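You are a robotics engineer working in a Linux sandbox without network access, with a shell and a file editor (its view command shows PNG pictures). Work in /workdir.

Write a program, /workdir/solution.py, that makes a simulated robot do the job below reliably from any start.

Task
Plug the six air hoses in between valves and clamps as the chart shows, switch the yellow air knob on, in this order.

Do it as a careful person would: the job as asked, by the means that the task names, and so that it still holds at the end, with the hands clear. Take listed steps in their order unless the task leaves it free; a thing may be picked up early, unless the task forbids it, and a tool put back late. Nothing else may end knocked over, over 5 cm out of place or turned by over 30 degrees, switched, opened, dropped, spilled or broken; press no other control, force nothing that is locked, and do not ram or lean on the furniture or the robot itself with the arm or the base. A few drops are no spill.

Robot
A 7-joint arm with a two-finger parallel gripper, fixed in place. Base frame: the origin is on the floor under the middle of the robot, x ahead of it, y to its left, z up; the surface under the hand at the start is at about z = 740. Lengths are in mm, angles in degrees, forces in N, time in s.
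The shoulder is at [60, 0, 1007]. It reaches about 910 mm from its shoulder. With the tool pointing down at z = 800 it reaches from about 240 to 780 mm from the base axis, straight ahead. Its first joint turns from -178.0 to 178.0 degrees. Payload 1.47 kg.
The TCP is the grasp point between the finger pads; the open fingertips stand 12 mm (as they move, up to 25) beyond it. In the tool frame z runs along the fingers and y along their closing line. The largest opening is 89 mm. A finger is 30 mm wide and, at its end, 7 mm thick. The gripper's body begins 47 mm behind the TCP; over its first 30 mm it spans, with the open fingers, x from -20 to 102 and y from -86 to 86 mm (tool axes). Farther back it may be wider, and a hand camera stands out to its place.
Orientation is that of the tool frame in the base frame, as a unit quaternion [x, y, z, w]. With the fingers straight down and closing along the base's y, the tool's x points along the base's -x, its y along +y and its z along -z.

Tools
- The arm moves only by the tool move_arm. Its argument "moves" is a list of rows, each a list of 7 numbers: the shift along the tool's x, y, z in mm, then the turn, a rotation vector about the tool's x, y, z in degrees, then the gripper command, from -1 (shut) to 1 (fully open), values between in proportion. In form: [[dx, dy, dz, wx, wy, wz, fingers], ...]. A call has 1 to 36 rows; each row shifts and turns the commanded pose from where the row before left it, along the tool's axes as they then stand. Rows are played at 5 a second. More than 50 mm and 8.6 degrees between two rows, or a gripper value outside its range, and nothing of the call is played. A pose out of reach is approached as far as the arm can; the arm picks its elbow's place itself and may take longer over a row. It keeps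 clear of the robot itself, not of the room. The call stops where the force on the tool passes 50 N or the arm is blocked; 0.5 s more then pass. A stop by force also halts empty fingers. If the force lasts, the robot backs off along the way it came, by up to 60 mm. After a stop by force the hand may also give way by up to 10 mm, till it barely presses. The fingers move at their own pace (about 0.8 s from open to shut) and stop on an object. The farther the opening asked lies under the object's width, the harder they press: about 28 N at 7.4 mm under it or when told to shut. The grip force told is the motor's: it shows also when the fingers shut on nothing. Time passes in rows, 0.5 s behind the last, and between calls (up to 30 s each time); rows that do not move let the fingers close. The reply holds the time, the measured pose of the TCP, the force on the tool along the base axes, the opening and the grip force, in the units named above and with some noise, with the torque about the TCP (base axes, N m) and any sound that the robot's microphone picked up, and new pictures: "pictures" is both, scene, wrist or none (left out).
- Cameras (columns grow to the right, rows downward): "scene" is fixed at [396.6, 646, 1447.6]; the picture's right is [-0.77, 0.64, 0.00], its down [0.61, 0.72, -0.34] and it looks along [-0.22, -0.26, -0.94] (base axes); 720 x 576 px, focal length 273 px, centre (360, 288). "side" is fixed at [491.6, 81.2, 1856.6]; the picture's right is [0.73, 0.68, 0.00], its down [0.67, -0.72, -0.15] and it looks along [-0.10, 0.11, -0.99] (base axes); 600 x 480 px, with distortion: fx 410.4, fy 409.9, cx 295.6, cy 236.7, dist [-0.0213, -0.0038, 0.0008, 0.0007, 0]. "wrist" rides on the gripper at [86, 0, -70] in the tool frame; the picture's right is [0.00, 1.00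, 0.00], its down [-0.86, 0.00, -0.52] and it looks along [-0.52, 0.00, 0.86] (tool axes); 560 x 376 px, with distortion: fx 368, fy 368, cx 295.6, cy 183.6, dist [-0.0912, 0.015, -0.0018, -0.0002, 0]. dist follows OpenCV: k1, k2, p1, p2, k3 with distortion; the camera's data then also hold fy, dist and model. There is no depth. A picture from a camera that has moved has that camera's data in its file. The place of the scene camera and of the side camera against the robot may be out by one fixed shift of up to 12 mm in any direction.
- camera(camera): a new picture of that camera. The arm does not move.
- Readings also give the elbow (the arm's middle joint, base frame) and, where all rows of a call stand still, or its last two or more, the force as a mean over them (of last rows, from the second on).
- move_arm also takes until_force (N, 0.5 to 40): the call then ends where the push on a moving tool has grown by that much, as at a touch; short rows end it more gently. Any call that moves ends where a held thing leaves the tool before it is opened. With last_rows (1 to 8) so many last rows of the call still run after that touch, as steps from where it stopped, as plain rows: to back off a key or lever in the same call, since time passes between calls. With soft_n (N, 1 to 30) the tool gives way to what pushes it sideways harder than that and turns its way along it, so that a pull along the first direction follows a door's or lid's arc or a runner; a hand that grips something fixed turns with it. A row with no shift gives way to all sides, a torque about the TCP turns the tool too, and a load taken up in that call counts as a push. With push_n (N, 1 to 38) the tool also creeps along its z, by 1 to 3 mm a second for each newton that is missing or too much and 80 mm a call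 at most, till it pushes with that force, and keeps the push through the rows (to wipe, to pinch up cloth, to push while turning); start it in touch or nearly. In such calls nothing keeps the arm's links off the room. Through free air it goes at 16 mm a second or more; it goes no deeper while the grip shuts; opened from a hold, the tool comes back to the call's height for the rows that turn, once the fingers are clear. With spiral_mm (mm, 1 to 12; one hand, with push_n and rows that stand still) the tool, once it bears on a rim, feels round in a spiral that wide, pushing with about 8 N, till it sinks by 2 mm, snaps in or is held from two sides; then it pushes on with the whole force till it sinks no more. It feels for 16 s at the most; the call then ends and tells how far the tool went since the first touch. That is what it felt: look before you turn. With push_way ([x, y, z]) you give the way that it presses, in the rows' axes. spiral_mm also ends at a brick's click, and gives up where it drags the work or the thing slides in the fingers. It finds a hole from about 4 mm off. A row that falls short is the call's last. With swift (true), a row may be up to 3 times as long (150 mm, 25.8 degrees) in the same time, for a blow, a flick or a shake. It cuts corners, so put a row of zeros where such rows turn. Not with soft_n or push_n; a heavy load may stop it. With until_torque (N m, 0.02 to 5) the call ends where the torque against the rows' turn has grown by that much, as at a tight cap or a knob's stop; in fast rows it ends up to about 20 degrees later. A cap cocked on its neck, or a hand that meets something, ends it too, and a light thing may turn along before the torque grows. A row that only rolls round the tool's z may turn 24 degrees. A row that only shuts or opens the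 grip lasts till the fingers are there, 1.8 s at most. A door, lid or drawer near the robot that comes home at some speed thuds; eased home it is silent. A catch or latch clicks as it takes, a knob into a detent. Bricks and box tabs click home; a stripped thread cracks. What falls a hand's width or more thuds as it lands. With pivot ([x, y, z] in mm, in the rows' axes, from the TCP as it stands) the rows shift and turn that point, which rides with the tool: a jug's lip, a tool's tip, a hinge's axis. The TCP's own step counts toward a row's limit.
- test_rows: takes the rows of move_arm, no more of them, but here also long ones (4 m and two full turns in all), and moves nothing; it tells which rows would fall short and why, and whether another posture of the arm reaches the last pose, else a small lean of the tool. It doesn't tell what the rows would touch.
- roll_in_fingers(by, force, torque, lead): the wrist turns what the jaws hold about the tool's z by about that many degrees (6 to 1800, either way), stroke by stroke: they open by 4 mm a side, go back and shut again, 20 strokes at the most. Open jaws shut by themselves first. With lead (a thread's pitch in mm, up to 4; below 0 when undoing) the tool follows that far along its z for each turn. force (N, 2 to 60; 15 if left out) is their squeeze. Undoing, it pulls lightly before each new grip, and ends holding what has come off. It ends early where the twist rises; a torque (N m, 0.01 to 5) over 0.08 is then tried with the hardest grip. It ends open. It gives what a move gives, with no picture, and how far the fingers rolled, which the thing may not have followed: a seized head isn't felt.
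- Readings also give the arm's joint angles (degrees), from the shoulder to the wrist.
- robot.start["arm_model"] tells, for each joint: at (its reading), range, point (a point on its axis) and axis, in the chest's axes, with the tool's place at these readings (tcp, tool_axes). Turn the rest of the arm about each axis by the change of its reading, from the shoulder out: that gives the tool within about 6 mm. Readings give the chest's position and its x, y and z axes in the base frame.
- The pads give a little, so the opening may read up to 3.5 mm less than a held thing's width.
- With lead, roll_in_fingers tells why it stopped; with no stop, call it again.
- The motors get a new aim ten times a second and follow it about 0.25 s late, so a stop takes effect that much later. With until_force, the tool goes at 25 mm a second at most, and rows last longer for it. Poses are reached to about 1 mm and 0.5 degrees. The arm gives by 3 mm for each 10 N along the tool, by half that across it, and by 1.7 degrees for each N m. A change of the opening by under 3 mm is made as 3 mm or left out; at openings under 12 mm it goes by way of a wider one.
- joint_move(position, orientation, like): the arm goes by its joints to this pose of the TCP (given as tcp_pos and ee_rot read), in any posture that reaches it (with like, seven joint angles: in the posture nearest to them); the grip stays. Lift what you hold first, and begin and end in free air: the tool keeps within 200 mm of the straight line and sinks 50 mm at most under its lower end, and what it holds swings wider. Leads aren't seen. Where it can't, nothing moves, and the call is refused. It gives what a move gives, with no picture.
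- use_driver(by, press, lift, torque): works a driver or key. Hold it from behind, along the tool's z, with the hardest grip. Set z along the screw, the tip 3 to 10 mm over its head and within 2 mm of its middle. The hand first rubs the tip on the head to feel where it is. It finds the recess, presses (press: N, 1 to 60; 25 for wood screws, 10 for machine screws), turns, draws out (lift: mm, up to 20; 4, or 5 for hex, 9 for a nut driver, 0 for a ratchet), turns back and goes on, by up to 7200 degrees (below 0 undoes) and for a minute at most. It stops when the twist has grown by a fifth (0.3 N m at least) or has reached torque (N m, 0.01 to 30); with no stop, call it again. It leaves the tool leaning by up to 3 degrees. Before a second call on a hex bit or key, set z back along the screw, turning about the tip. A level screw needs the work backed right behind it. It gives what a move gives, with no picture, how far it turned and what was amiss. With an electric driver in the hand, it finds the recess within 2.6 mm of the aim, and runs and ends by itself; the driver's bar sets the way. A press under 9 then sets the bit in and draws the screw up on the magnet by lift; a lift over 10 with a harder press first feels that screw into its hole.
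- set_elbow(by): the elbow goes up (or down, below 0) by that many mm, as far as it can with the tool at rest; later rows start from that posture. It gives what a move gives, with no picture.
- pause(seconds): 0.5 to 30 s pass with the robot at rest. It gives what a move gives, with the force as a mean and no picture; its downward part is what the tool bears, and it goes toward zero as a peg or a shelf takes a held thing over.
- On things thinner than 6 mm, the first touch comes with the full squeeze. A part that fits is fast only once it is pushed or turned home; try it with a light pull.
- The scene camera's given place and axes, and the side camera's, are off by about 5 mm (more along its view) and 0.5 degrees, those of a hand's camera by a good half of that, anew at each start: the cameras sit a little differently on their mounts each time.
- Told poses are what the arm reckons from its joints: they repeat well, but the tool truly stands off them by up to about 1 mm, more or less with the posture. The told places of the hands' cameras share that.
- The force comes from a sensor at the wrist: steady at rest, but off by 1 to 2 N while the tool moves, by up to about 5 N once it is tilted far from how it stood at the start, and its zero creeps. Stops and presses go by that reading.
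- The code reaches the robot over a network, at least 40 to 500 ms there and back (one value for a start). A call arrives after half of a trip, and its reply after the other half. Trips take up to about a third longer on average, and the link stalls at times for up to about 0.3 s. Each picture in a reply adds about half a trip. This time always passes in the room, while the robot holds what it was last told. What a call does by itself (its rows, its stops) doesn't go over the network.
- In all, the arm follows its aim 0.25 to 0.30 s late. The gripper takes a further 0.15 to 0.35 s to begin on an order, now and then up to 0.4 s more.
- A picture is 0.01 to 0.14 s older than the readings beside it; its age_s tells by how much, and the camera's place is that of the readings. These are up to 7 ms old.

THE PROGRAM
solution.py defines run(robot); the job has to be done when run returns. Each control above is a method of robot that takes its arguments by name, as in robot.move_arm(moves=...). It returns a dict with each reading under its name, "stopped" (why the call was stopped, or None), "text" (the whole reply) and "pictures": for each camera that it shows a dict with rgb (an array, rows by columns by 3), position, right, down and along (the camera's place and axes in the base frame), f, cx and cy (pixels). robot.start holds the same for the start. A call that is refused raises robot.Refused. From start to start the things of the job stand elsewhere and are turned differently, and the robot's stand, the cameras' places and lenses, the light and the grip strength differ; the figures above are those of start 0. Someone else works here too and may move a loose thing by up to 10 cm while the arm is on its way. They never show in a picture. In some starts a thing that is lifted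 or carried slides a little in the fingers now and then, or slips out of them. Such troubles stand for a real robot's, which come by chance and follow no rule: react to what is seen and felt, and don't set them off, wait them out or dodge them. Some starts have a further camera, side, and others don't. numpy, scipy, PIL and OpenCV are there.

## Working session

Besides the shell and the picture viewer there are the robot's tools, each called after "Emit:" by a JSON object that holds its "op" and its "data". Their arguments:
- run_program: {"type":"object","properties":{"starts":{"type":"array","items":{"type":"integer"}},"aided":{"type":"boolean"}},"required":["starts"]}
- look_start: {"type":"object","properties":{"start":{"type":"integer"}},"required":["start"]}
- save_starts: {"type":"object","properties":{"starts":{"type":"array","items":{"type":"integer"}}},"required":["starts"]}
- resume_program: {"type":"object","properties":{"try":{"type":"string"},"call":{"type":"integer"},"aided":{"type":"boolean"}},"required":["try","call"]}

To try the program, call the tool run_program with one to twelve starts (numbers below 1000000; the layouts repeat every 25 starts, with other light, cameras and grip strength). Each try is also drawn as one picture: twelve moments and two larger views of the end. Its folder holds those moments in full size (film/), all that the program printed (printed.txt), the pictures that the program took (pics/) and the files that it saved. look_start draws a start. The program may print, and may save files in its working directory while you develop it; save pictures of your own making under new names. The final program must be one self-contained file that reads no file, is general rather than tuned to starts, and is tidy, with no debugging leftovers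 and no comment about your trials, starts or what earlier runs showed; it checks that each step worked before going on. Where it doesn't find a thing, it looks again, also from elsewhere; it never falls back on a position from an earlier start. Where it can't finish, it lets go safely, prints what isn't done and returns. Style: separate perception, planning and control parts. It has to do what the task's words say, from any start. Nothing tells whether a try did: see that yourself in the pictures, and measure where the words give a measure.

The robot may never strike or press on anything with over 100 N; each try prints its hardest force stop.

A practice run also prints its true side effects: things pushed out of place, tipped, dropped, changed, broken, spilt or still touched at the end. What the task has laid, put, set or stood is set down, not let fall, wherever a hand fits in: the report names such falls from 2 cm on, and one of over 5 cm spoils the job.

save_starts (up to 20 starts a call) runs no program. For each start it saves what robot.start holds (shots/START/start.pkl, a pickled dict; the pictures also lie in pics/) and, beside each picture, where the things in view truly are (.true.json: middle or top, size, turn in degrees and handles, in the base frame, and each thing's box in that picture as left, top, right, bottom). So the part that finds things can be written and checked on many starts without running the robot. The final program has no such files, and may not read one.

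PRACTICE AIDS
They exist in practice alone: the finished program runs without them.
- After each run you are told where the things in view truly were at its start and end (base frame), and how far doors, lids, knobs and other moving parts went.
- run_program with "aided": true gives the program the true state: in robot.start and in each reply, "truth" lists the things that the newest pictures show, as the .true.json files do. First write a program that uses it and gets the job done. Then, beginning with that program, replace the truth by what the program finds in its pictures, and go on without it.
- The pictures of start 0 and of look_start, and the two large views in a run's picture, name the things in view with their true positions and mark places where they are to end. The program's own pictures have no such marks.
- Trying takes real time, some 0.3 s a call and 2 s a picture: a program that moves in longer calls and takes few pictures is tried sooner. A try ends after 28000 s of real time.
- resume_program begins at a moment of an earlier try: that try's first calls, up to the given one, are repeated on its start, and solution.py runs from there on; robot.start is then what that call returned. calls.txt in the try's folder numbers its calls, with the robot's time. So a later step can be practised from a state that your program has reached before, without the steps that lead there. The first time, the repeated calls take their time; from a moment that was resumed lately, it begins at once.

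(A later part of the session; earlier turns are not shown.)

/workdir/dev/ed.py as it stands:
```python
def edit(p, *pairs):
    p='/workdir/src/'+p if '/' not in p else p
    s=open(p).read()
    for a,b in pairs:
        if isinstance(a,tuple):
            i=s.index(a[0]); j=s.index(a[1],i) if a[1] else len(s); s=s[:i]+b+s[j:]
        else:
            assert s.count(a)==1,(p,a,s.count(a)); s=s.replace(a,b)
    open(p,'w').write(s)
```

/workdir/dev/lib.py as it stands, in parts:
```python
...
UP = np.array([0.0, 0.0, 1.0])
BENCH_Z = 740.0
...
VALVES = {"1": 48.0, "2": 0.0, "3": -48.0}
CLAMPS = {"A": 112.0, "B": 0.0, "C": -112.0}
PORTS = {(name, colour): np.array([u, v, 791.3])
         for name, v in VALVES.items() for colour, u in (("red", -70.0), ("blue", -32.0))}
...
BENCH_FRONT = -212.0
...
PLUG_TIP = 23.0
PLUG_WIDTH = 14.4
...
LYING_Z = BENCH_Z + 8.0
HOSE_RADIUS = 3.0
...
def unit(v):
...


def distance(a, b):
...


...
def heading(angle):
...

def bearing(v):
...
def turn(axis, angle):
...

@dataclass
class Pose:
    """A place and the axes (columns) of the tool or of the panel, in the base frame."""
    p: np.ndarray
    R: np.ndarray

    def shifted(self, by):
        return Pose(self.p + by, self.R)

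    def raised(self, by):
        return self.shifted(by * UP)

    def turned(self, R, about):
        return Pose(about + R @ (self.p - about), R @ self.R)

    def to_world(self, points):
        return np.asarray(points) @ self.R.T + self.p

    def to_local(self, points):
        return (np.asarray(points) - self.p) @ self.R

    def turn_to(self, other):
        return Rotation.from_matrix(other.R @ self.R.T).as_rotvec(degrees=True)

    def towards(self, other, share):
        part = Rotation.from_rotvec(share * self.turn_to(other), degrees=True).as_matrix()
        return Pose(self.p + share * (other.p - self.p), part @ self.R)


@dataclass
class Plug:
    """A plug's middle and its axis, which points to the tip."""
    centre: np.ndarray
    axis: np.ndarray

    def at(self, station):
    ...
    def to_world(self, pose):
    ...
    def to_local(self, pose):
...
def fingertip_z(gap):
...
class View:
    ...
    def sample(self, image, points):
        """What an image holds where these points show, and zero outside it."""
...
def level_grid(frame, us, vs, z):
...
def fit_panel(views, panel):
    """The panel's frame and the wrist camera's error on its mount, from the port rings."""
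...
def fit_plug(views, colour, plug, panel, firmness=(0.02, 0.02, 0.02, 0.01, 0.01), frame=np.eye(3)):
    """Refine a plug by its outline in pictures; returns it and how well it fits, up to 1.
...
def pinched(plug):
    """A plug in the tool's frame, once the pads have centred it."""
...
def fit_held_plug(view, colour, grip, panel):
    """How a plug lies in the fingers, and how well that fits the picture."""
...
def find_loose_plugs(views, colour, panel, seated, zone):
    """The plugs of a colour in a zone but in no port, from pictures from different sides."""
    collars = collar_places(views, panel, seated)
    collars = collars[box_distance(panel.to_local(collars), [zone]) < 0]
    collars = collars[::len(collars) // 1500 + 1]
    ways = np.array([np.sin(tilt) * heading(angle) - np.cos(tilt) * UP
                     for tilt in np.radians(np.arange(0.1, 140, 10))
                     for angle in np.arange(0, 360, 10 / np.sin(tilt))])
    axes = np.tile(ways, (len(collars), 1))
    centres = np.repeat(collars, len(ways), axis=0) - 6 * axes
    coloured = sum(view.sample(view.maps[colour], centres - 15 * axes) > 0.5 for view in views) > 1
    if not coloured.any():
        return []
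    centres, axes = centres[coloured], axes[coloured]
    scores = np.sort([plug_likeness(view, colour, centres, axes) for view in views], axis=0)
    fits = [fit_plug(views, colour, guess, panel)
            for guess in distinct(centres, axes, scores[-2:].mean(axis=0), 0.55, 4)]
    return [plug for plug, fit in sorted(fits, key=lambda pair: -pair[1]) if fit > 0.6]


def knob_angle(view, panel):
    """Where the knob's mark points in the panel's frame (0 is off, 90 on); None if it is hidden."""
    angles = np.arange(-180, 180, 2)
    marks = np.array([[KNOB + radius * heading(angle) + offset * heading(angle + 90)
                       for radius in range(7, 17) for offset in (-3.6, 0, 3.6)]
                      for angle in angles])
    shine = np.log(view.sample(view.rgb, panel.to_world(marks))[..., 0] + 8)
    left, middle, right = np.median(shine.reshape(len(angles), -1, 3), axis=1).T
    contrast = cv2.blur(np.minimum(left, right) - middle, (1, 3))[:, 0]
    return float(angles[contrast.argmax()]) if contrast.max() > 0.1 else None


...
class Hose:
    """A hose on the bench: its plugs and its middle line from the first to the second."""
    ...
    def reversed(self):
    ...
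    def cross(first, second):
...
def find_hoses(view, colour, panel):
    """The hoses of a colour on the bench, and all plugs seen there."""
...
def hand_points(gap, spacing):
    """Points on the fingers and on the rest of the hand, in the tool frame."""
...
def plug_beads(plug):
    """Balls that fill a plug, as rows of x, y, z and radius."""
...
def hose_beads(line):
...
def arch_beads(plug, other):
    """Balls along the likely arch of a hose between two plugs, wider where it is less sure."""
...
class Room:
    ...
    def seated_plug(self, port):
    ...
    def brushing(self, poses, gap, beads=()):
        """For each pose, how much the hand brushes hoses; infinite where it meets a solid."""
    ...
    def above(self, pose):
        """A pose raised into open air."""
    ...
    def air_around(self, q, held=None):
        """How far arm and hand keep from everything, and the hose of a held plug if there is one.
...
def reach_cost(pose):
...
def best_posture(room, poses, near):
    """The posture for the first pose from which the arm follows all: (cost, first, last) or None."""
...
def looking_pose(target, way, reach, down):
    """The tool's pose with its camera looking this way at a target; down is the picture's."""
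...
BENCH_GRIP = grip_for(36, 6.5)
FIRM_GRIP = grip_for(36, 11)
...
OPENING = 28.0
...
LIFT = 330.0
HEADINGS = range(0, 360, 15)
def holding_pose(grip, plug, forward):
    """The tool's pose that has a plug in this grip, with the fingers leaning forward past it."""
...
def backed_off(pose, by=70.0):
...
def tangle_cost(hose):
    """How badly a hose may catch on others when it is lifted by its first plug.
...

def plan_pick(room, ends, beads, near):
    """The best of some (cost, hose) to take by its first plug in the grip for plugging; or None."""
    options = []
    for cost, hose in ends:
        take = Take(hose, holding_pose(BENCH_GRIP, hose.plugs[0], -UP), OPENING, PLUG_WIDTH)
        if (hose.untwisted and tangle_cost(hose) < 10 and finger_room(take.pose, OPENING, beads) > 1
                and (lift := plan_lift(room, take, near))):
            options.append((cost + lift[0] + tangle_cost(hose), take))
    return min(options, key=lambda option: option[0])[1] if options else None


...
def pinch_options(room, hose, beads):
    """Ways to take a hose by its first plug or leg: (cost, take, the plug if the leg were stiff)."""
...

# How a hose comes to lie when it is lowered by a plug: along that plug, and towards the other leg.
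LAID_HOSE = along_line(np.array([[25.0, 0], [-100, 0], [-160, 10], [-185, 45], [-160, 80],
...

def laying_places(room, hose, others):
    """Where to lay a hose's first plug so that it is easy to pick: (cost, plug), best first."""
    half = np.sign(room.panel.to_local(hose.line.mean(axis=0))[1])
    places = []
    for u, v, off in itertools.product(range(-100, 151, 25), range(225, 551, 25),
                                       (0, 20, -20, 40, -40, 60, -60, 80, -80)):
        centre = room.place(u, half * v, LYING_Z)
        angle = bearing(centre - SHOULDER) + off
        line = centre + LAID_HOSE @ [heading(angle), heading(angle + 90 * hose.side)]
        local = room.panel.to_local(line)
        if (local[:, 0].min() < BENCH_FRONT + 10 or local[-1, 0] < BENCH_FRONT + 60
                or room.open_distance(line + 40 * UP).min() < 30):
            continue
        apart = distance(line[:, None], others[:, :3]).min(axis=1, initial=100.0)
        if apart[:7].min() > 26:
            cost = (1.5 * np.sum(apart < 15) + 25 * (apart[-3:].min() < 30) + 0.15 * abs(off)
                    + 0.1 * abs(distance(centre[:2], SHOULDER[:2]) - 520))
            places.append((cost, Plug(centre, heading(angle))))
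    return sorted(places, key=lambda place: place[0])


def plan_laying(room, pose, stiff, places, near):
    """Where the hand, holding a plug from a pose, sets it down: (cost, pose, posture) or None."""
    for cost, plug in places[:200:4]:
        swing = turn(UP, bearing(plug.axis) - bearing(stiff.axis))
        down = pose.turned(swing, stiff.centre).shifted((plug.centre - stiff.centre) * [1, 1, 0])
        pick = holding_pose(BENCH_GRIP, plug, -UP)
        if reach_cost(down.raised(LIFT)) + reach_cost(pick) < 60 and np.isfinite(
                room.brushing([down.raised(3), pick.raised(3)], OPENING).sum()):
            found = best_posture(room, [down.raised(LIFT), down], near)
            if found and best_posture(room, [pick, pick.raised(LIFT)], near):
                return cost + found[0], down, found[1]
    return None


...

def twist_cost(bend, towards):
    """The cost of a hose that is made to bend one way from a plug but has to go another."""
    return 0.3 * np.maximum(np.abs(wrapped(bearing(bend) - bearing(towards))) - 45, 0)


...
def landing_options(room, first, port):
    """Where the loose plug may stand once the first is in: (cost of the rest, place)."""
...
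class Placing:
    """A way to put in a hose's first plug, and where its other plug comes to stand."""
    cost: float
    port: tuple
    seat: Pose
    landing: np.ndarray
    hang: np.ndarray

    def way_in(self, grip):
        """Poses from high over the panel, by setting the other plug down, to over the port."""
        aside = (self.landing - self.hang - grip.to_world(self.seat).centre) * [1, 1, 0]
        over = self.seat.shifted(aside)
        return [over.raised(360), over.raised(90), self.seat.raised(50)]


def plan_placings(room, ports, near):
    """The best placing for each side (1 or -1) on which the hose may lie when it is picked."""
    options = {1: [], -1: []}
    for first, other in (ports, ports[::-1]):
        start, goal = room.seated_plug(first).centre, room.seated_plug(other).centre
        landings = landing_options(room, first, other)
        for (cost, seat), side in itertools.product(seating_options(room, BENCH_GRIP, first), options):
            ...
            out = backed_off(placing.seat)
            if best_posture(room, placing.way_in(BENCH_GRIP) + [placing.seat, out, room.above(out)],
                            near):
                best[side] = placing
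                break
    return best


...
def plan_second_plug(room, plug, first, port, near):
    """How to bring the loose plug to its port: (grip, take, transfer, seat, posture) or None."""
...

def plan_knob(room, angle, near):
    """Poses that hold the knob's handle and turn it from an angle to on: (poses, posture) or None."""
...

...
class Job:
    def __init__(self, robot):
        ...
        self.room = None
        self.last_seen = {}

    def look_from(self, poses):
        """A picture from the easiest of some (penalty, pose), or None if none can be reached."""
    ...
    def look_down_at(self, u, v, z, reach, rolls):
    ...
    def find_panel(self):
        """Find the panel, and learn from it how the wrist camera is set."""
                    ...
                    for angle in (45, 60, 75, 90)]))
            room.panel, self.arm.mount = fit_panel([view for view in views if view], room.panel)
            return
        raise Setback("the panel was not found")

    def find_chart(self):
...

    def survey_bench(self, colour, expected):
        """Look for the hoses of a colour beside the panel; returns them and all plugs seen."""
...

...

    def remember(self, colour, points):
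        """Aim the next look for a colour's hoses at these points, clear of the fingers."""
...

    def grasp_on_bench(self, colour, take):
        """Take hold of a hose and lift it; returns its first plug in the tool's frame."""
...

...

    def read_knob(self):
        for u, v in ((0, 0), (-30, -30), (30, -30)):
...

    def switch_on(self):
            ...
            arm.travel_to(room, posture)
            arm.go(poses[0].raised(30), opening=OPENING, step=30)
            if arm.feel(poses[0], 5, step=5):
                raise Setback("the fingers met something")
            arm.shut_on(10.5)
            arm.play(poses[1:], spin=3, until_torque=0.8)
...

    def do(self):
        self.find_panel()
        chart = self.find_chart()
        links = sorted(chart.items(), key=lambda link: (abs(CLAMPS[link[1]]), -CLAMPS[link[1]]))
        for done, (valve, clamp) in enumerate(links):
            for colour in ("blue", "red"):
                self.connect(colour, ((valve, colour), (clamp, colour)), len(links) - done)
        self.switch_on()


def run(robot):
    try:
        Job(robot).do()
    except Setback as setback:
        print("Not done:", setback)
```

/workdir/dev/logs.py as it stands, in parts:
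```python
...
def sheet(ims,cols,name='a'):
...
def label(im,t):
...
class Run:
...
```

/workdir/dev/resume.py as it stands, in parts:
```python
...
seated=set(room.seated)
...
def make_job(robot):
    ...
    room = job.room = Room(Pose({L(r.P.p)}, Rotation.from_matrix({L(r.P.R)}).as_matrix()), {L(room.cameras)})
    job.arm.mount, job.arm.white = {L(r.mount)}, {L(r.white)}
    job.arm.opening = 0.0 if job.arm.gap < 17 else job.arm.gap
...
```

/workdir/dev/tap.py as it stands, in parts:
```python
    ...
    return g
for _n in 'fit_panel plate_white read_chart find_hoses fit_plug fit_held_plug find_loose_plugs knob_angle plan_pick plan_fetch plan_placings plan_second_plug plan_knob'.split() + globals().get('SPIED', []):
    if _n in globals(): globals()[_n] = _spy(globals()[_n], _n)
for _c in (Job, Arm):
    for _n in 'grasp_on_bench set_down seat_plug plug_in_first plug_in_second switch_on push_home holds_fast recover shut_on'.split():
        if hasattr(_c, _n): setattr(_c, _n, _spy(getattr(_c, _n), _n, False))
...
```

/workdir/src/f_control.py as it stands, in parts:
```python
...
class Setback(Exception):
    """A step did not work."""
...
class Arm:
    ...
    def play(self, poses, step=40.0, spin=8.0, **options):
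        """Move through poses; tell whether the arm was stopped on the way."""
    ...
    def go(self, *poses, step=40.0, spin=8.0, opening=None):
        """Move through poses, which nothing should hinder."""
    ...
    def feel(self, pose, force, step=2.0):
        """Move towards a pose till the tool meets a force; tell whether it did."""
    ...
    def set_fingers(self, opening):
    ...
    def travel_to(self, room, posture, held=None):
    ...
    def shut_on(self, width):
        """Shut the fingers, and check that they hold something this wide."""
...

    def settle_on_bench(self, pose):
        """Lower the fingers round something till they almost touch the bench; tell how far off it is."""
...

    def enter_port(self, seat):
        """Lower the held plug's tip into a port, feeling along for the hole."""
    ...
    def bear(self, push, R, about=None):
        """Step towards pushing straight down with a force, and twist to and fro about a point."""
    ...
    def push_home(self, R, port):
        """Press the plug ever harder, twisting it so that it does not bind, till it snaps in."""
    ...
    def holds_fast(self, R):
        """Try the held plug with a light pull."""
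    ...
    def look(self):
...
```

```bash
cd /workdir/dev; python3 - <<'E'
from ed import edit
edit('c_things.py',
("scores[-2:].mean(axis=0), 0.55, 4)]","scores[-2:].mean(axis=0), 0.55, 7)]"),
("def knob_angle(",'''def shows_no_plug(view, plug):
    """Whether a picture shows that a plug which should be here is not."""
    spine = plug.at(np.linspace(-30, -12, 10))
    coloured = cv2.dilate(np.maximum(view.maps["red"], view.maps["blue"]), None)
    return view.sample(view.unhidden, spine).min() > 0.9 and view.sample(coloured, spine).mean() < 0.4


def knob_angle('''))
edit('e_plans.py',
(("@dataclass\nclass Take:","def plan_pick("),'''@dataclass
class Take:
    """A way to take a hose and lift it."""
    hose: Hose
    pose: Pose
    opening: float
    width: float
    from_bench: bool = True
    top: Pose = None
    posture: np.ndarray = None

    def lead_in(self, room):
        hover = backed_off(self.pose, 50).raised(15 * self.from_bench)
        return [room.above(hover.raised(30)), hover]


def plan_lift(room, take, near):
    """Add to a take where it lifts the hose, and the posture; returns its cost and last posture."""
    if not np.isfinite(room.brushing([take.pose.raised(3)], take.opening)[0]):
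        return None
    u, v, _ = room.panel.to_local((take.hose.line[0] + take.hose.line.mean(axis=0)) / 2)
    heights = [LIFT] if take.from_bench else [LIFT + 170, LIFT + 80, LIFT]
    for height, inward in itertools.product(heights, (0, 60, 120)):
        over = room.place(max(u, -90), v, take.pose.p[2] + height)
        take.top = Pose(over - inward * heading(bearing(over)), take.pose.R)
        found = best_posture(room, take.lead_in(room) + [take.pose, take.pose.raised(80), take.top],
                             near)
        if found:
            take.posture = found[1]
            return found[0] + 0.1 * inward, found[2]
    return None


'''),
("# How a hose comes to lie",'''def stray_options(room, plug):
    """Ways to pinch a plug that lies or stands anyhow, or its hose: (cost, take, plug)."""
    hose, options = Hose((plug,), plug.at(np.linspace(-PLUG_TIP, -50, 5))), []
    leans = [(0, 0)] + list(itertools.product((20, 35, 50), HEADINGS[::2]))
    for (cost, station, width), (lean, angle), flip, aside in itertools.product(
            ((0, -9, PLUG_WIDTH), (25, -32, 2 * HOSE_RADIUS)), leans, (1, -1), (-9, 0, 9)):
        z = room.way(angle, lean)
        y = flip * unit(np.cross(z, plug.axis))
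        R = np.column_stack([np.cross(y, z), y, z])
        pose = Pose(plug.at(station) - R @ [aside, 0, fingertip_z(width) - 6], R)
        if abs(z @ plug.axis) < 0.87 and abs(y[2]) < 0.4:
            options.append((cost + 0.3 * lean + abs(aside), Take(hose, pose, width + 12, width, False)))
    return [(cost + brushed, take, plug) for cost, take in options if np.isfinite(
        brushed := room.brushing([take.pose.raised(1.5), backed_off(take.pose, 30)], take.opening).max())]


# How a hose comes to lie'''),
("def laying_places(room, hose, others):","def laying_places(room, hose, half, others):"),
("    half = np.sign(room.panel.to_local(hose.line.mean(axis=0))[1])\n",""),
(("def plan_laying(","def twist_cost("),'''def plan_laying(room, take, stiff, places, near):
    """Where the hand sets down the plug of a take: (cost, pose, posture) or None."""
    lowest = take.pose.to_world(hand_points(take.width, 200)[0])[:, 2].min()
    low = take.pose.raised(room.panel.p[2] + BENCH_Z + 1 - lowest)
    for cost, plug in places[:200:4]:
        swing = turn(UP, bearing(plug.axis) - bearing(stiff.axis))
        down = low.turned(swing, stiff.centre).shifted((plug.centre - stiff.centre) * [1, 1, 0])
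        pick = holding_pose(BENCH_GRIP, plug, -UP)
        if reach_cost(down.raised(LIFT)) + reach_cost(pick) < 70 and np.isfinite(
                room.brushing([down.raised(3), pick.raised(3)], OPENING).sum()):
            found = best_posture(room, [down.raised(LIFT), down], near)
            if found and best_posture(room, [pick, pick.raised(LIFT)], near):
                return cost + found[0], down, found[1]
    return None


def plan_fetch(room, options, beads, half, near):
    """The best of some (cost, take, plug) to lay a hose on a half of the bench where it can be picked.

    Returns the take, and the pose and posture for laying it down; or None.
    """
    plans, places = [], {}
    for cost, take, stiff in sorted(options, key=lambda option: option[0]):
        if plans and (len(plans) > 3 or cost > min(plan[0] for plan in plans) - 30):
            break
        lift = plan_lift(room, take, near)
        if lift is None:
            continue
        if id(take.hose) not in places:
            own = bench_beads([take.hose], take.hose.plugs)
            others = beads[distance(beads[:, None], own).min(axis=1) > 0.1]
            places[id(take.hose)] = laying_places(room, take.hose, half, others)
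        laying = plan_laying(room, take, stiff, places[id(take.hose)], lift[1])
        if laying:
            plans.append((cost + lift[0] + laying[0], take, *laying[1:]))
    return min(plans, key=lambda plan: plan[0])[1:] if plans else None


def bench_beads(hoses, plugs):
    return np.vstack([np.empty((0, 4))] + [hose_beads(hose.line) for hose in hoses]
                     + [plug_beads(plug) for plug in plugs])


'''),
("def plan_knob(",'''def plan_shifting(room, plug, first, port, near):
    """How to stand a loose plug that is hard to take at a better place: (take, pose) or None."""
    places = sorted((option for option in landing_options(room, first, port)
                     if distance(option[1], plug.centre) > 20),
                    key=lambda option: option[0] + 0.7 * distance(option[1], plug.centre))
    for _, take, _ in sorted(stray_options(room, plug), key=lambda option: option[0])[:40]:
        for _, place in places[:4]:
            down = take.pose.shifted(place - plug.centre)
            path = [take.pose, take.pose.raised(60), down.raised(60), down, room.above(down)]
            found = (np.isfinite(room.brushing([down.raised(3)], take.opening)[0])
                     and best_posture(room, take.lead_in(room) + path, near))
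            if found:
                take.top, take.posture = path[1], found[1]
                return take, down
    return None


def plan_knob('''))
edit('g_job.py',
("            room.panel, self.arm.mount = fit_panel([view for view in views if view], room.panel)\n",
 "            room.panel, self.arm.mount = fit_panel([view for view in views if view], room.panel)\n            self.arm.panel = room.panel\n"),
("        self.last_seen = {}\n","        self.last_seen = {}\n        self.dropped = False\n"),
(("    def survey_bench(","    def remember("),'''    def half_of(self, colour):
        """On which side of the panel (1 or -1 along v) the hoses of a colour belong."""
        def tint(side):
            area = level_grid(self.room.panel, np.arange(-200.0, 150, 3),
                              side * np.arange(210.0, 480, 3), LYING_Z)
            return sum(view.sample(view.maps[colour], area).sum()
                       for view in self.overviews.values())

        return max((1, -1), key=tint)

    def survey_bench(self, colour, expected):
        """Look for the hoses of a colour beside the panel; returns them and all plugs seen."""
        half, best = self.half_of(colour), ([], [])
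        spots = [(u, half * v) for u, v in ((0, 275), (-40, 380), (-130, 290), (130, 290),
                                            (0, 190), (0, 470), (0, -275))]
        for k, (u, v) in enumerate(self.last_seen.get(colour, []) + spots):
            view = self.look_down_at(u, v, LYING_Z, 460, -np.sign(v) * np.array([90, 70, 110]))
            found = find_hoses(view, colour, self.room.panel) if view else best
            if (len(found[0]), len(found[1])) > (len(best[0]), len(best[1])):
                best, self.last_seen[colour] = found, [(u, v)]
            if len(best[0]) >= (expected if k < 3 else 1):
                break
        return best

'''),
(("    def grasp_on_bench(","    def read_knob("),'''    def find_strays(self, colour):
        """The loose plugs of a colour on and near the panel."""
        room = self.room
        views = [self.look_round(room.place(20, 0, 770), angle, 450) for angle in (-65, 0, 65)]
        return find_loose_plugs([view for view in views if view], colour, room.panel, room.seated,
                                (BENCH_FRONT, 270, -215, 215, 700, 1000))

    def grasp(self, colour, take):
        """Take hold of a hose and lift it; returns its first plug in the tool's frame."""
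        arm, room, plug, pose = self.arm, self.room, take.hose.plugs[0], take.pose
        arm.travel_to(room, take.posture)
        arm.go(take.lead_in(room)[-1], opening=take.opening)
        if take.from_bench and take.width == PLUG_WIDTH:
            seen, fit = fit_plug([arm.look()], colour, plug, room.panel, (0.02, 0.02, 5, 0.01, 1))
            if fit < 0.55 or distance(seen.centre, plug.centre) > 8:
                raise Setback("the hose is not where it was seen")
            swing = turn(UP, bearing(seen.axis) - bearing(plug.axis))
            pose = pose.turned(swing, plug.centre).shifted((seen.centre - plug.centre) * [1, 1, 0])
            plug = seen
        if take.from_bench:
            plug = Plug(plug.centre + arm.settle_on_bench(pose) * UP, plug.axis)
        else:
            arm.reach_round(pose)
        arm.shut_on(take.width)
        held = plug.to_local(arm.pose)
        arm.go(pose.raised(60), take.top, step=22)
        return held

    def set_down(self, pose, opening):
        arm = self.arm
        arm.go(pose.raised(30), step=22)
        arm.feel(pose.raised(-4), 3, step=3.5)
        arm.set_fingers(opening)
        arm.go(self.room.above(arm.pose.raised(90)))

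    def fetch(self, colour, options, hoses, plugs):
        """Lay a hose where it can be picked, by the best of some ways to take it; tell if one did."""
        plan = plan_fetch(self.room, options, bench_beads(hoses, plugs), self.half_of(colour),
                          self.arm.joints)
        if plan:
            take, down, posture = plan
            self.remember(colour, np.vstack([down.p] + [hose.line for hose in hoses]))
            self.arm.travel_to(self.room, posture, self.grasp(colour, take))
            self.set_down(down, take.width + 14)
        return plan is not None

    def choose_take(self, colour, placings, left):
        """A way to pick a hose for plugging, once one has been moved to allow it where need be."""
        room = self.room
        least = min(placing.cost for placing in placings.values())
        for moved in range(5):
            strays = self.find_strays(colour) if self.dropped else []
            self.dropped = False
            hoses, plugs = self.survey_bench(colour, left - bool(strays))
            if not hoses and not strays:
                strays = plugs or self.find_strays(colour)
            if self.fetch(colour, [option for plug in strays[:4] for option in stray_options(room, plug)],
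                          hoses, plugs):
                continue
            beads = bench_beads(hoses, plugs)
            ends = [(placings[end.side].cost - least if end.side in placings else 100.0, end)
                    for hose in hoses for end in (hose, hose.reversed())]
            suited = [(cost, end) for cost, end in ends
                      if cost < 15 + 25 * moved and end.side in placings]
            if take := plan_pick(room, suited, beads, self.arm.joints):
                return take
            options = [(cost + extra + tangle_cost(end), take, stiff) for cost, end in ends
                       for extra, take, stiff in pinch_options(room, end, beads)]
            if not self.fetch(colour, options, hoses, plugs):
                raise Setback(f"no {colour} hose can be taken" if hoses else f"no {colour} hose was found")
        raise Setback(f"no {colour} hose came to lie so that it can be picked")

    def seat_plug(self, colour, port, grip, seat):
        """Put the plug that is held over its port into it, and let go."""
        arm, room = self.arm, self.room
        seen, fit = fit_held_plug(arm.look(), colour, grip, room.panel)
        if fit < 0.5:
            raise Setback("the plug does not lie well in the fingers")
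        home, forward = room.seated_plug(port), unit(seat.R[:, 2] * [1, 1, 0])
        seat = holding_pose(seen, home, forward).shifted(1.5 * forward)
        arm.enter_port(seat)
        snapped = arm.push_home(seat.R, home.centre)
        if not snapped:
            arm.bear(0, seat.R)
            arm.set_fingers(OPENING)
            seat = holding_pose(FIRM_GRIP, home, forward)
            arm.reach_round(seat.raised(5))
            arm.shut_on(PLUG_WIDTH)
            arm.push_home(seat.R, home.centre)
        fast = arm.holds_fast(seat.R)
        print(port, snapped, fast, round(fit, 2))
        if not fast:
            raise Setback("the plug did not hold in its port")
        room.seated.add(port)
        arm.set_fingers(OPENING)
        self.withdraw()

    def withdraw(self):
        out = backed_off(self.arm.pose)
        self.arm.go(out, self.room.above(out), step=25)

    def plug_in_first(self, colour, ports, left):
        arm, room = self.arm, self.room
        placings = plan_placings(room, ports, arm.joints)
        if not placings:
            raise Setback("the ports cannot be reached")
        take = self.choose_take(colour, placings, left)
        placing = placings[take.hose.side]
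        grip = pinched(self.grasp(colour, take))
        way = placing.way_in(grip)
        try:
            out = backed_off(placing.seat)
            found = best_posture(room, way + [placing.seat, out, room.above(out)], arm.joints)
            arm.travel_to(room, found[1] if found else placing.posture, grip)
            arm.go(*way[1:], step=18)
            self.seat_plug(colour, placing.port, grip, placing.seat)
        except Setback:
            if arm.holding:
                arm.play([arm.pose.raised(max(way[0].p[2] - arm.pose.p[2], 0))], step=20)
                arm.travel_to(room, plan_lift(room, take, arm.joints)[1], grip)
                self.set_down(take.pose, OPENING)
            raise
        finally:
            if placing.port in room.seated:
                room.loose_end = placing.landing

    def look_round(self, place, angle, reach=410):
        """A picture of a place from about this side of it, or None."""
        room = self.room
        return self.look_from([
            (abs(off) + 0.5 * abs(tilt - 45),
             looking_pose(place, room.way(angle + off, tilt), reach, room.way(angle + off + roll)))
            for off in (0, 20, -20) for tilt in (45, 30) for roll in (0, 70, -70)])

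    def find_loose_end(self, colour, first):
        """The free plug of the hose that is plugged into a port, and the pictures taken of it."""
        room, views = self.room, []
        u, v, _ = room.panel.to_local(room.loose_end)
        inward = bearing(np.array([200 - u, -2 * v]))
        u, v, _ = PORTS[first]
        for off, reach in ((-35, 0), (35, 130), (0, 130), (-80, 170), (80, 170), (-60, 320)):
            view = self.look_round(room.loose_end, inward + off, 410 + max(reach - 200, 0))
            views += [view] if view else []
            zone = (u - reach, u + reach, v - reach, v + reach, 700, 1000)
            if plugs := find_loose_plugs(views, colour, room.panel, room.seated, zone):
                return min(plugs, key=lambda plug: distance(plug.centre, room.loose_end)), views
        raise Setback("the loose plug was not found")

    def shift_loose_end(self, colour, plug, first, port):
        plan = plan_shifting(self.room, plug, first, port, self.arm.joints)
        if plan:
            take, down = plan
            self.grasp(colour, take)
            self.arm.go(down.raised(60), step=15)
            self.set_down(down, take.opening)
        raise Setback("the loose plug stood where it could not be taken")

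    def plug_in_second(self, colour, first, port):
        arm, room = self.arm, self.room
        plug, views = self.find_loose_end(colour, first)
        room.loose_end = plug.centre
        plan = plan_second_plug(room, plug, first, port, arm.joints)
        if plan is None:
            self.shift_loose_end(colour, plug, first, port)
        grip, take, transfer, seat, posture = plan
        arm.travel_to(room, posture)
        arm.go(backed_off(take), opening=OPENING, step=30)
        plug, fit = fit_plug(views + [arm.look()], colour, plug, room.panel)
        if fit < 0.55:
            raise Setback("the loose plug is not where it was seen")
        take = holding_pose(grip, plug, take.R[:, 2])
        arm.reach_round(take)
        arm.shut_on(PLUG_WIDTH)
        grip = pinched(plug.to_local(arm.pose))
        try:
            arm.go(*transfer, step=18, spin=6)
            self.seat_plug(colour, port, grip, seat)
        except Setback:
            if arm.holding:
                arm.play([arm.pose.raised(25), *transfer[1::-1]], step=18, spin=6)
                self.set_down(take, OPENING)
            raise
        finally:
            if port in room.seated:
                room.loose_end = None
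                room.arches[first, port] = arch_beads(room.seated_plug(first), room.seated_plug(port))

    def recover(self):
        """Set down what the hand may hold, let go and get into open air."""
        arm, room = self.arm, self.room
        self.dropped = arm.opening == 0 and room.loose_end is None
        if arm.holding:
            arm.feel(arm.pose.raised(BENCH_Z - arm.pose.p[2]), 3, step=5)
        arm.set_fingers(max(arm.opening, OPENING))
        if room.air_around(arm.joints) < 0:
            out = backed_off(arm.pose, 40)
            arm.play([out], step=20)
            arm.play([room.above(arm.pose)], step=25)

    def persist(self, step, *arguments, tries=6):
        """Try a step till it works; tell whether it did."""
        for _ in range(tries):
            try:
                step(*arguments)
                return True
            except Setback as setback:
                print(f"Setback: {setback}")
                self.recover()
        return False

    def connect(self, ports):
        room, colour = self.room, ports[0][1]
        if not room.seated.intersection(ports):
            left = len(VALVES) - sum(port[1] == colour for port, _ in room.arches)
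            self.plug_in_first(colour, ports, left)
        if not room.seated.issuperset(ports):
            self.plug_in_second(colour, *(ports if ports[0] in room.seated else ports[::-1]))

    def check_plugs(self):
        """Look whether all plugs are still in, and forget those that are not."""
        room = self.room
        views = [self.look_round(room.place(20, 0, 800), angle, 430) for angle in (-50, 50)]
        gone = {port for port in room.seated
                if any(shows_no_plug(view, room.seated_plug(port)) for view in views if view)}
        print("gone", gone)
        room.seated -= gone
        room.arches = {ports: beads for ports, beads in room.arches.items() if not gone & set(ports)}

'''),
(("    def do(self):",None),'''    def do(self):
        """Do the job; returns what is left undone."""
        self.find_panel()
        chart, room = self.find_chart(), self.room
        links = sorted(chart.items(), key=lambda link: (abs(CLAMPS[link[1]]), -CLAMPS[link[1]]))
        hoses = [((valve, colour), (clamp, colour))
                 for valve, clamp in links for colour in ("blue", "red")]
        for _ in range(2):
            for ports in hoses:
                if room.seated.intersection(ports) and not room.seated.issuperset(ports):
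                    room.loose_end = room.seated_plug(min(ports, key=room.seated.__contains__)).centre
                if not self.persist(self.connect, ports):
                    return [f"the hose {ports}"]
            self.persist(self.check_plugs)
            if room.seated == set(PORTS):
                return [] if self.persist(self.switch_on, tries=3) else ["the air"]
        return ["hoses"]


def run(robot):
    try:
        undone = Job(robot).do()
    except Setback as setback:
        undone = [str(setback)]
    print("Not done: " + "; ".join(undone) if undone else "Done.")
'''),
("""            arm.go(poses[0].raised(30), opening=OPENING, step=30)
            if arm.feel(poses[0], 5, step=5):
                raise Setback("the fingers met something")
""","""            arm.go(poses[0].raised(40), opening=OPENING, step=30)
            arm.reach_round(poses[0])
"""))
edit('f_control.py',
("    def settle_on_bench(",'''    def reach_round(self, pose):
        """Bring the open fingers round something, gently."""
        if distance(self.pose.p, pose.p) > 35:
            self.go(self.pose.towards(pose, 1 - 30 / distance(self.pose.p, pose.p)), step=15)
        self.feel(pose, 4, step=4)
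        if distance(self.pose.p, pose.p) > 4:
            raise Setback("the fingers met something")

    def settle_on_bench('''))
edit('e_plans.py',
("    hang: np.ndarray\n","    hang: np.ndarray\n    posture: np.ndarray = None\n"),
("""            if best_posture(room, placing.way_in(BENCH_GRIP) + [placing.seat, out, room.above(out)],
                            near):
                best[side] = placing
""","""            if found := best_posture(room, placing.way_in(BENCH_GRIP)
                                     + [placing.seat, out, room.above(out)], near):
                best[side], placing.posture = placing, found[1]
"""))
edit('/workdir/dev/tap.py',("'grasp_on_bench set_down","'grasp enter_port set_down"),("plan_knob'.split()","plan_knob plan_shifting'.split()"))
E
sed -i 's/job.arm.mount, job.arm.white = /job.arm.panel = room.panel; job.arm.mount, job.arm.white = /' resume.py
./mk.sh tap.py; python3 -m pyflakes lib.py 2>&1 | head; time python3 t6.py 0 | tail -22
```

```text
python3.13: No module named pyflakes
== start 0 robot at [-518.  105. 1007.]
   1 ('1', 'blue') cost 35 psi 75 land [46. 48.]
   -1 ('B', 'blue') cost 34 psi 30 land [17. 58.]
      second slant 36 psi2 -90 psi3 -90 via [ -7.  69. 880.] t 1.5 1.1
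   1 ('B', 'red') cost 46 psi -75 land [ 48. -55.]
   -1 ('1', 'red') cost 46 psi -15 land [-31. 116.]
      second slant 36 psi2 -60 psi3 -90 via [ 32.  73. 879.] t 1.8 1.2
   1 ('2', 'blue') cost 66 psi 90 land [36. 39.]
   -1 ('2', 'blue') cost 74 psi 0 land [ 7. 68.]
      second slant 36 psi2 -90 psi3 -90 via [ 34.  91. 879.] t 1.8 1.1
   1 ('2', 'red') cost 305 psi -90 land [-145.  -20.]
   -1 ('2', 'red') cost 156 psi 75 land [-138.   39.]
      second slant 36 psi2 -30 psi3 -90 via [-48. 164. 879.] t 1.5 1.8
   1 ('3', 'blue') cost 36 psi 75 land [ 46. -48.]
   -1 ('C', 'blue') cost 36 psi 15 land [ 33. -52.]
      second slant 36 psi2 75 psi3 75 via [ 35. -95. 879.] t 1.6 1.7
   1 ('3', 'red') cost 95 psi 30 land [-28. -90.]
   -1 ('3', 'red') cost 139 psi 90 land [-145.  -28.]
      second slant 42 psi2 60 psi3 60 via [  23. -155.  878.] t 2.0 1.6
knob ([[0.87, 0.0, 0.5], [0.5, -0.0, -0.87]], array([ 26., -13., -12., 129.,  20.,  39., -45.]))
real	0m19.748s
user	0m19.833s
sys	0m0.084s
```

Emit:
{"op": "run_program", "data": {"starts": [0,1,15,17], "aided": true}}

```text
start 0: the program ran to its end; ended at 309 s after 162 calls; force stops 0; side effects: none; picture: runs/019_start0/film.png
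truly, at the start (base frame, mm): blue air hose middle [123.0, 468.0, 744.0]; blue hose plug middle [221.0, 406.0, 748.0], turned -54.0 degrees; blue hose plug middle [238.0, 455.0, 748.0], turned 25.0 degrees; blue air hose middle [276.0, 537.0, 746.0]; blue hose plug middle [333.0, 434.0, 748.0], turned -115.0 degrees; blue hose plug middle [369.0, 471.0, 748.0], turned -138.0 degrees; blue air hose middle [303.0, 601.0, 746.0]; blue hose plug middle [402.0, 543.0, 749.0], turned -145.0 degrees; blue hose plug middle [413.0, 572.0, 748.0], turned -88.0 degrees; red air hose middle [672.0, -39.0, 744.0]; red hose plug middle [573.0, 20.0, 748.0], turned 2.0 degrees; red hose plug middle [609.0, 58.0, 748.0], turned -84.0 degrees; red air hose middle [767.0, 29.0, 744.0]; red hose plug middle [662.0, 74.0, 748.0], turned 17.0 degrees; red hose plug middle [690.0, 117.0, 748.0], turned -65.0 degrees; red air hose middle [851.0, 70.0, 744.0]
truly, at the end (base frame, mm): blue air hose middle [525.0, 473.0, 780.0]; blue hose plug middle [491.0, 365.0, 762.0], turned 155.0 degrees; blue hose plug middle [535.0, 364.0, 758.0], turned 172.0 degrees; blue air hose middle [272.0, 356.0, 744.0]; blue hose plug middle [347.0, 453.0, 748.0], turned -6.0 degrees; blue hose plug middle [267.0, 473.0, 748.0], turned 54.0 degrees; blue air hose middle [480.0, 333.0, 809.0]; blue hose plug middle [450.0, 306.0, 799.0], turned 120.0 degrees; blue hose plug middle [502.0, 412.0, 759.0], turned -69.0 degrees; red air hose middle [672.0, -39.0, 744.0]; red hose plug middle [573.0, 20.0, 748.0], turned 2.0 degrees; red hose plug middle [609.0, 58.0, 748.0], turned -84.0 degrees; red air hose middle [767.0, 29.0, 744.0]; red hose plug middle [662.0, 74.0, 748.0], turned 17.0 degrees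; red hose plug middle [690.0, 117.0, 748.0], turned -65.0 degrees; red air hose middle [851.0, 70.0, 744.0]
Setback: the fingers met something
('1', 'blue') True True 0.91
Setback: the loose plug stood where it could not be taken
Setback: the fingers met something
Setback: the loose plug stood where it could not be taken
Setback: the loose plug stood where it could not be taken
Setback: the loose plug stood where it could not be taken
Not done: the hose (('1', 'blue'), ('B', 'blue'))
real 718 cpu 24 robot 309 calls 163

start 1: the program ran to its end; ended at 187 s after 96 calls; force stops 0; side effects: none; picture: runs/019_start1/film.png
truly, at the start (base frame, mm): blue air hose middle [55.0, 512.0, 744.0]; blue hose plug middle [91.0, 402.0, 748.0], turned -93.0 degrees; blue hose plug middle [136.0, 429.0, 748.0], turned -14.0 degrees; blue air hose middle [145.0, 606.0, 744.0]; blue hose plug middle [173.0, 494.0, 748.0], turned -98.0 degrees; blue hose plug middle [219.0, 517.0, 748.0], turned -19.0 degrees; blue air hose middle [217.0, 671.0, 744.0]; blue hose plug middle [254.0, 561.0, 748.0], turned -93.0 degrees; blue hose plug middle [298.0, 588.0, 748.0], turned -14.0 degrees; red air hose middle [625.0, 5.0, 744.0]; red hose plug middle [513.0, 27.0, 748.0], turned 29.0 degrees; red hose plug middle [532.0, 75.0, 748.0], turned -44.0 degrees; red air hose middle [680.0, 84.0, 744.0]; red hose plug middle [575.0, 136.0, 748.0], turned -13.0 degrees; red hose plug middle [610.0, 175.0, 748.0], turned -90.0 degrees; red air hose middle [767.0, 155.0, 744.0]
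truly, at the end (base frame, mm): blue air hose middle [365.0, 422.0, 821.0]; blue hose plug middle [344.0, 341.0, 800.0], turned 120.0 degrees; blue hose plug middle [405.0, 327.0, 760.0], turned -172.0 degrees; blue air hose middle [145.0, 606.0, 744.0]; blue hose plug middle [173.0, 494.0, 748.0], turned -98.0 degrees; blue hose plug middle [219.0, 517.0, 748.0], turned -19.0 degrees; blue air hose middle [217.0, 671.0, 744.0]; blue hose plug middle [254.0, 561.0, 748.0], turned -93.0 degrees; blue hose plug middle [298.0, 588.0, 748.0], turned -14.0 degrees; red air hose middle [625.0, 5.0, 744.0]; red hose plug middle [513.0, 27.0, 748.0], turned 29.0 degrees; red hose plug middle [532.0, 75.0, 748.0], turned -44.0 degrees; red air hose middle [680.0, 84.0, 744.0]; red hose plug middle [575.0, 136.0, 748.0], turned -13.0 degrees; red hose plug middle [610.0, 175.0, 748.0], turned -90.0 degrees; red air hose middle [767.0, 155.0, 744.0]
('1', 'blue') True True 0.89
Setback: the fingers met something
Setback: the loose plug is not where it was seen
Setback: the loose plug stood where it could not be taken
Setback: the loose plug stood where it could not be taken
Setback: the loose plug stood where it could not be taken
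Setback: the loose plug stood where it could not be taken
Not done: the hose (('1', 'blue'), ('B', 'blue'))
real 419 cpu 29 robot 186 calls 97

start 15: the program ran to its end; ended at 466 s after 276 calls; force stops 0; side effects: none; picture: runs/019_start15/film.png
truly, at the start (base frame, mm): blue air hose middle [105.0, 502.0, 746.0]; blue hose plug middle [187.0, 419.0, 748.0], turned 16.0 degrees; blue hose plug middle [199.0, 446.0, 749.0], turned 94.0 degrees; blue air hose middle [131.0, 552.0, 746.0]; blue hose plug middle [241.0, 516.0, 748.0], turned 76.0 degrees; blue hose plug middle [244.0, 552.0, 748.0], turned 31.0 degrees; blue air hose middle [274.0, 683.0, 744.0]; blue hose plug middle [339.0, 588.0, 748.0], turned -78.0 degrees; blue hose plug middle [374.0, 626.0, 748.0], turned 2.0 degrees; red air hose middle [609.0, 44.0, 746.0]; red hose plug middle [502.0, 81.0, 748.0], turned 49.0 degrees; red hose plug middle [517.0, 114.0, 748.0], turned 62.0 degrees; red air hose middle [657.0, 65.0, 746.0]; red hose plug middle [609.0, 166.0, 749.0], turned 72.0 degrees; red hose plug middle [639.0, 180.0, 748.0], turned -11.0 degrees; red air hose middle [776.0, 137.0, 744.0]
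truly, at the end (base frame, mm): blue air hose middle [123.0, 545.0, 744.0]; blue hose plug middle [162.0, 439.0, 748.0], turned -21.0 degrees; blue hose plug middle [188.0, 452.0, 748.0], turned -103.0 degrees; blue air hose middle [405.0, 385.0, 860.0]; blue hose plug middle [414.0, 343.0, 799.0], turned 142.0 degrees; blue hose plug middle [405.0, 398.0, 766.0], turned 97.0 degrees; blue air hose middle [420.0, 421.0, 894.0]; blue hose plug middle [380.0, 377.0, 799.0], turned 121.0 degrees; blue hose plug middle [461.0, 387.0, 806.0], turned 144.0 degrees; red air hose middle [609.0, 44.0, 746.0]; red hose plug middle [502.0, 81.0, 748.0], turned 49.0 degrees; red hose plug middle [517.0, 114.0, 748.0], turned 62.0 degrees; red air hose middle [657.0, 65.0, 746.0]; red hose plug middle [609.0, 166.0, 749.0], turned 71.0 degrees; red hose plug middle [639.0, 179.0, 748.0], turned -13.0 degrees; red air hose middle [450.0, 379.0, 890.0]
('1', 'blue') True True 0.91
('B', 'blue') True True 0.88
('1', 'red') True True 0.81
('B', 'red') True True 0.8
Setback: the fingers came down on something
REFUSED joint_move it found no way there; nothing moved
REFUSED joint_move it found no way there; nothing moved
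REFUSED joint_move it found no way there; nothing moved
('2', 'blue') True True 0.88
Setback: the fingers shut to 0 mm instead of 6 mm
Setback: the fingers shut to 0 mm instead of 6 mm
Setback: the loose plug stood where it could not be taken
Setback: the loose plug stood where it could not be taken
Setback: the loose plug stood where it could not be taken
Not done: the hose (('2', 'blue'), ('A', 'blue'))
real 1049 cpu 39 robot 466 calls 277

start 17: the program ran to its end; ended at 797 s after 421 calls; force stops 0; side effects: none; picture: runs/019_start17/film.png
truly, at the start (base frame, mm): blue air hose middle [335.0, 182.0, 744.0]; blue hose plug middle [296.0, 73.0, 748.0], turned -131.0 degrees; blue hose plug middle [348.0, 67.0, 748.0], turned -52.0 degrees; blue air hose middle [510.0, 203.0, 746.0]; blue hose plug middle [418.0, 133.0, 748.0], turned 141.0 degrees; blue hose plug middle [470.0, 90.0, 748.0], turned 149.0 degrees; blue air hose middle [551.0, 212.0, 746.0]; blue hose plug middle [557.0, 99.0, 749.0], turned 95.0 degrees; blue hose plug middle [595.0, 105.0, 748.0], turned -117.0 degrees; red air hose middle [389.0, -496.0, 744.0]; red hose plug middle [312.0, -408.0, 748.0], turned -29.0 degrees; red hose plug middle [352.0, -389.0, 748.0], turned -68.0 degrees; red air hose middle [472.0, -485.0, 745.0]; red hose plug middle [429.0, -382.0, 748.0], turned 93.0 degrees; red hose plug middle [470.0, -379.0, 749.0], turned 67.0 degrees; red air hose middle [565.0, -526.0, 744.0]
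truly, at the end (base frame, mm): blue air hose middle [467.0, -149.0, 907.0]; blue hose plug middle [500.0, -150.0, 797.0], turned -98.0 degrees; blue hose plug middle [435.0, -102.0, 800.0], turned -75.0 degrees; blue air hose middle [581.0, -183.0, 779.0]; blue hose plug middle [478.0, -238.0, 758.0], turned -57.0 degrees; blue hose plug middle [476.0, -179.0, 762.0], turned -95.0 degrees; blue air hose middle [462.0, -86.0, 909.0]; blue hose plug middle [435.0, -150.0, 799.0], turned 107.0 degrees; blue hose plug middle [500.0, -38.0, 799.0], turned 114.0 degrees; red air hose middle [492.0, -98.0, 900.0]; red hose plug middle [397.0, -150.0, 800.0], turned -90.0 degrees; red hose plug middle [570.0, -38.0, 797.0], turned 129.0 degrees; red air hose middle [481.0, -137.0, 810.0]; red hose plug middle [455.0, -51.0, 760.0], turned -85.0 degrees; red hose plug middle [398.0, -102.0, 800.0], turned -85.0 degrees; red air hose middle [565.0, -525.0, 744.0]
('1', 'blue') True True 0.88
Setback: the plug did not find its port
('B', 'blue') True True 0.86
REFUSED joint_move it found no way there; nothing moved
('B', 'red') True True 0.87
('1', 'red') True True 0.88
('2', 'blue') True True 0.91
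('A', 'blue') True True 0.87
('2', 'red') True True 0.89
('A', 'red') True True 0.84
('3', 'blue') True True 0.88
Setback: the arm fell short
Setback: the loose plug stood where it could not be taken
Setback: the loose plug stood where it could not be taken
Setback: the loose plug stood where it could not be taken
Setback: the loose plug stood where it could not be taken
Setback: the loose plug stood where it could not be taken
Not done: the hose (('3', 'blue'), ('C', 'blue'))
real 1581 cpu 56 robot 797 calls 422
```

```bash
cd /workdir/dev; python3 -c "
from logs import *
ims=[]
for s in (0,1,15,17):
    r=Run('019_start%d'%s); c=sorted(r.views)[-2:]
    ims+=[label(r.views[k].rgb,'%d:%d'%(s,k)) for k in c]
sheet([ims[i] for i in (0,2,4,6,1,3,5,7)],4)
"
```

```text
(no output)
```

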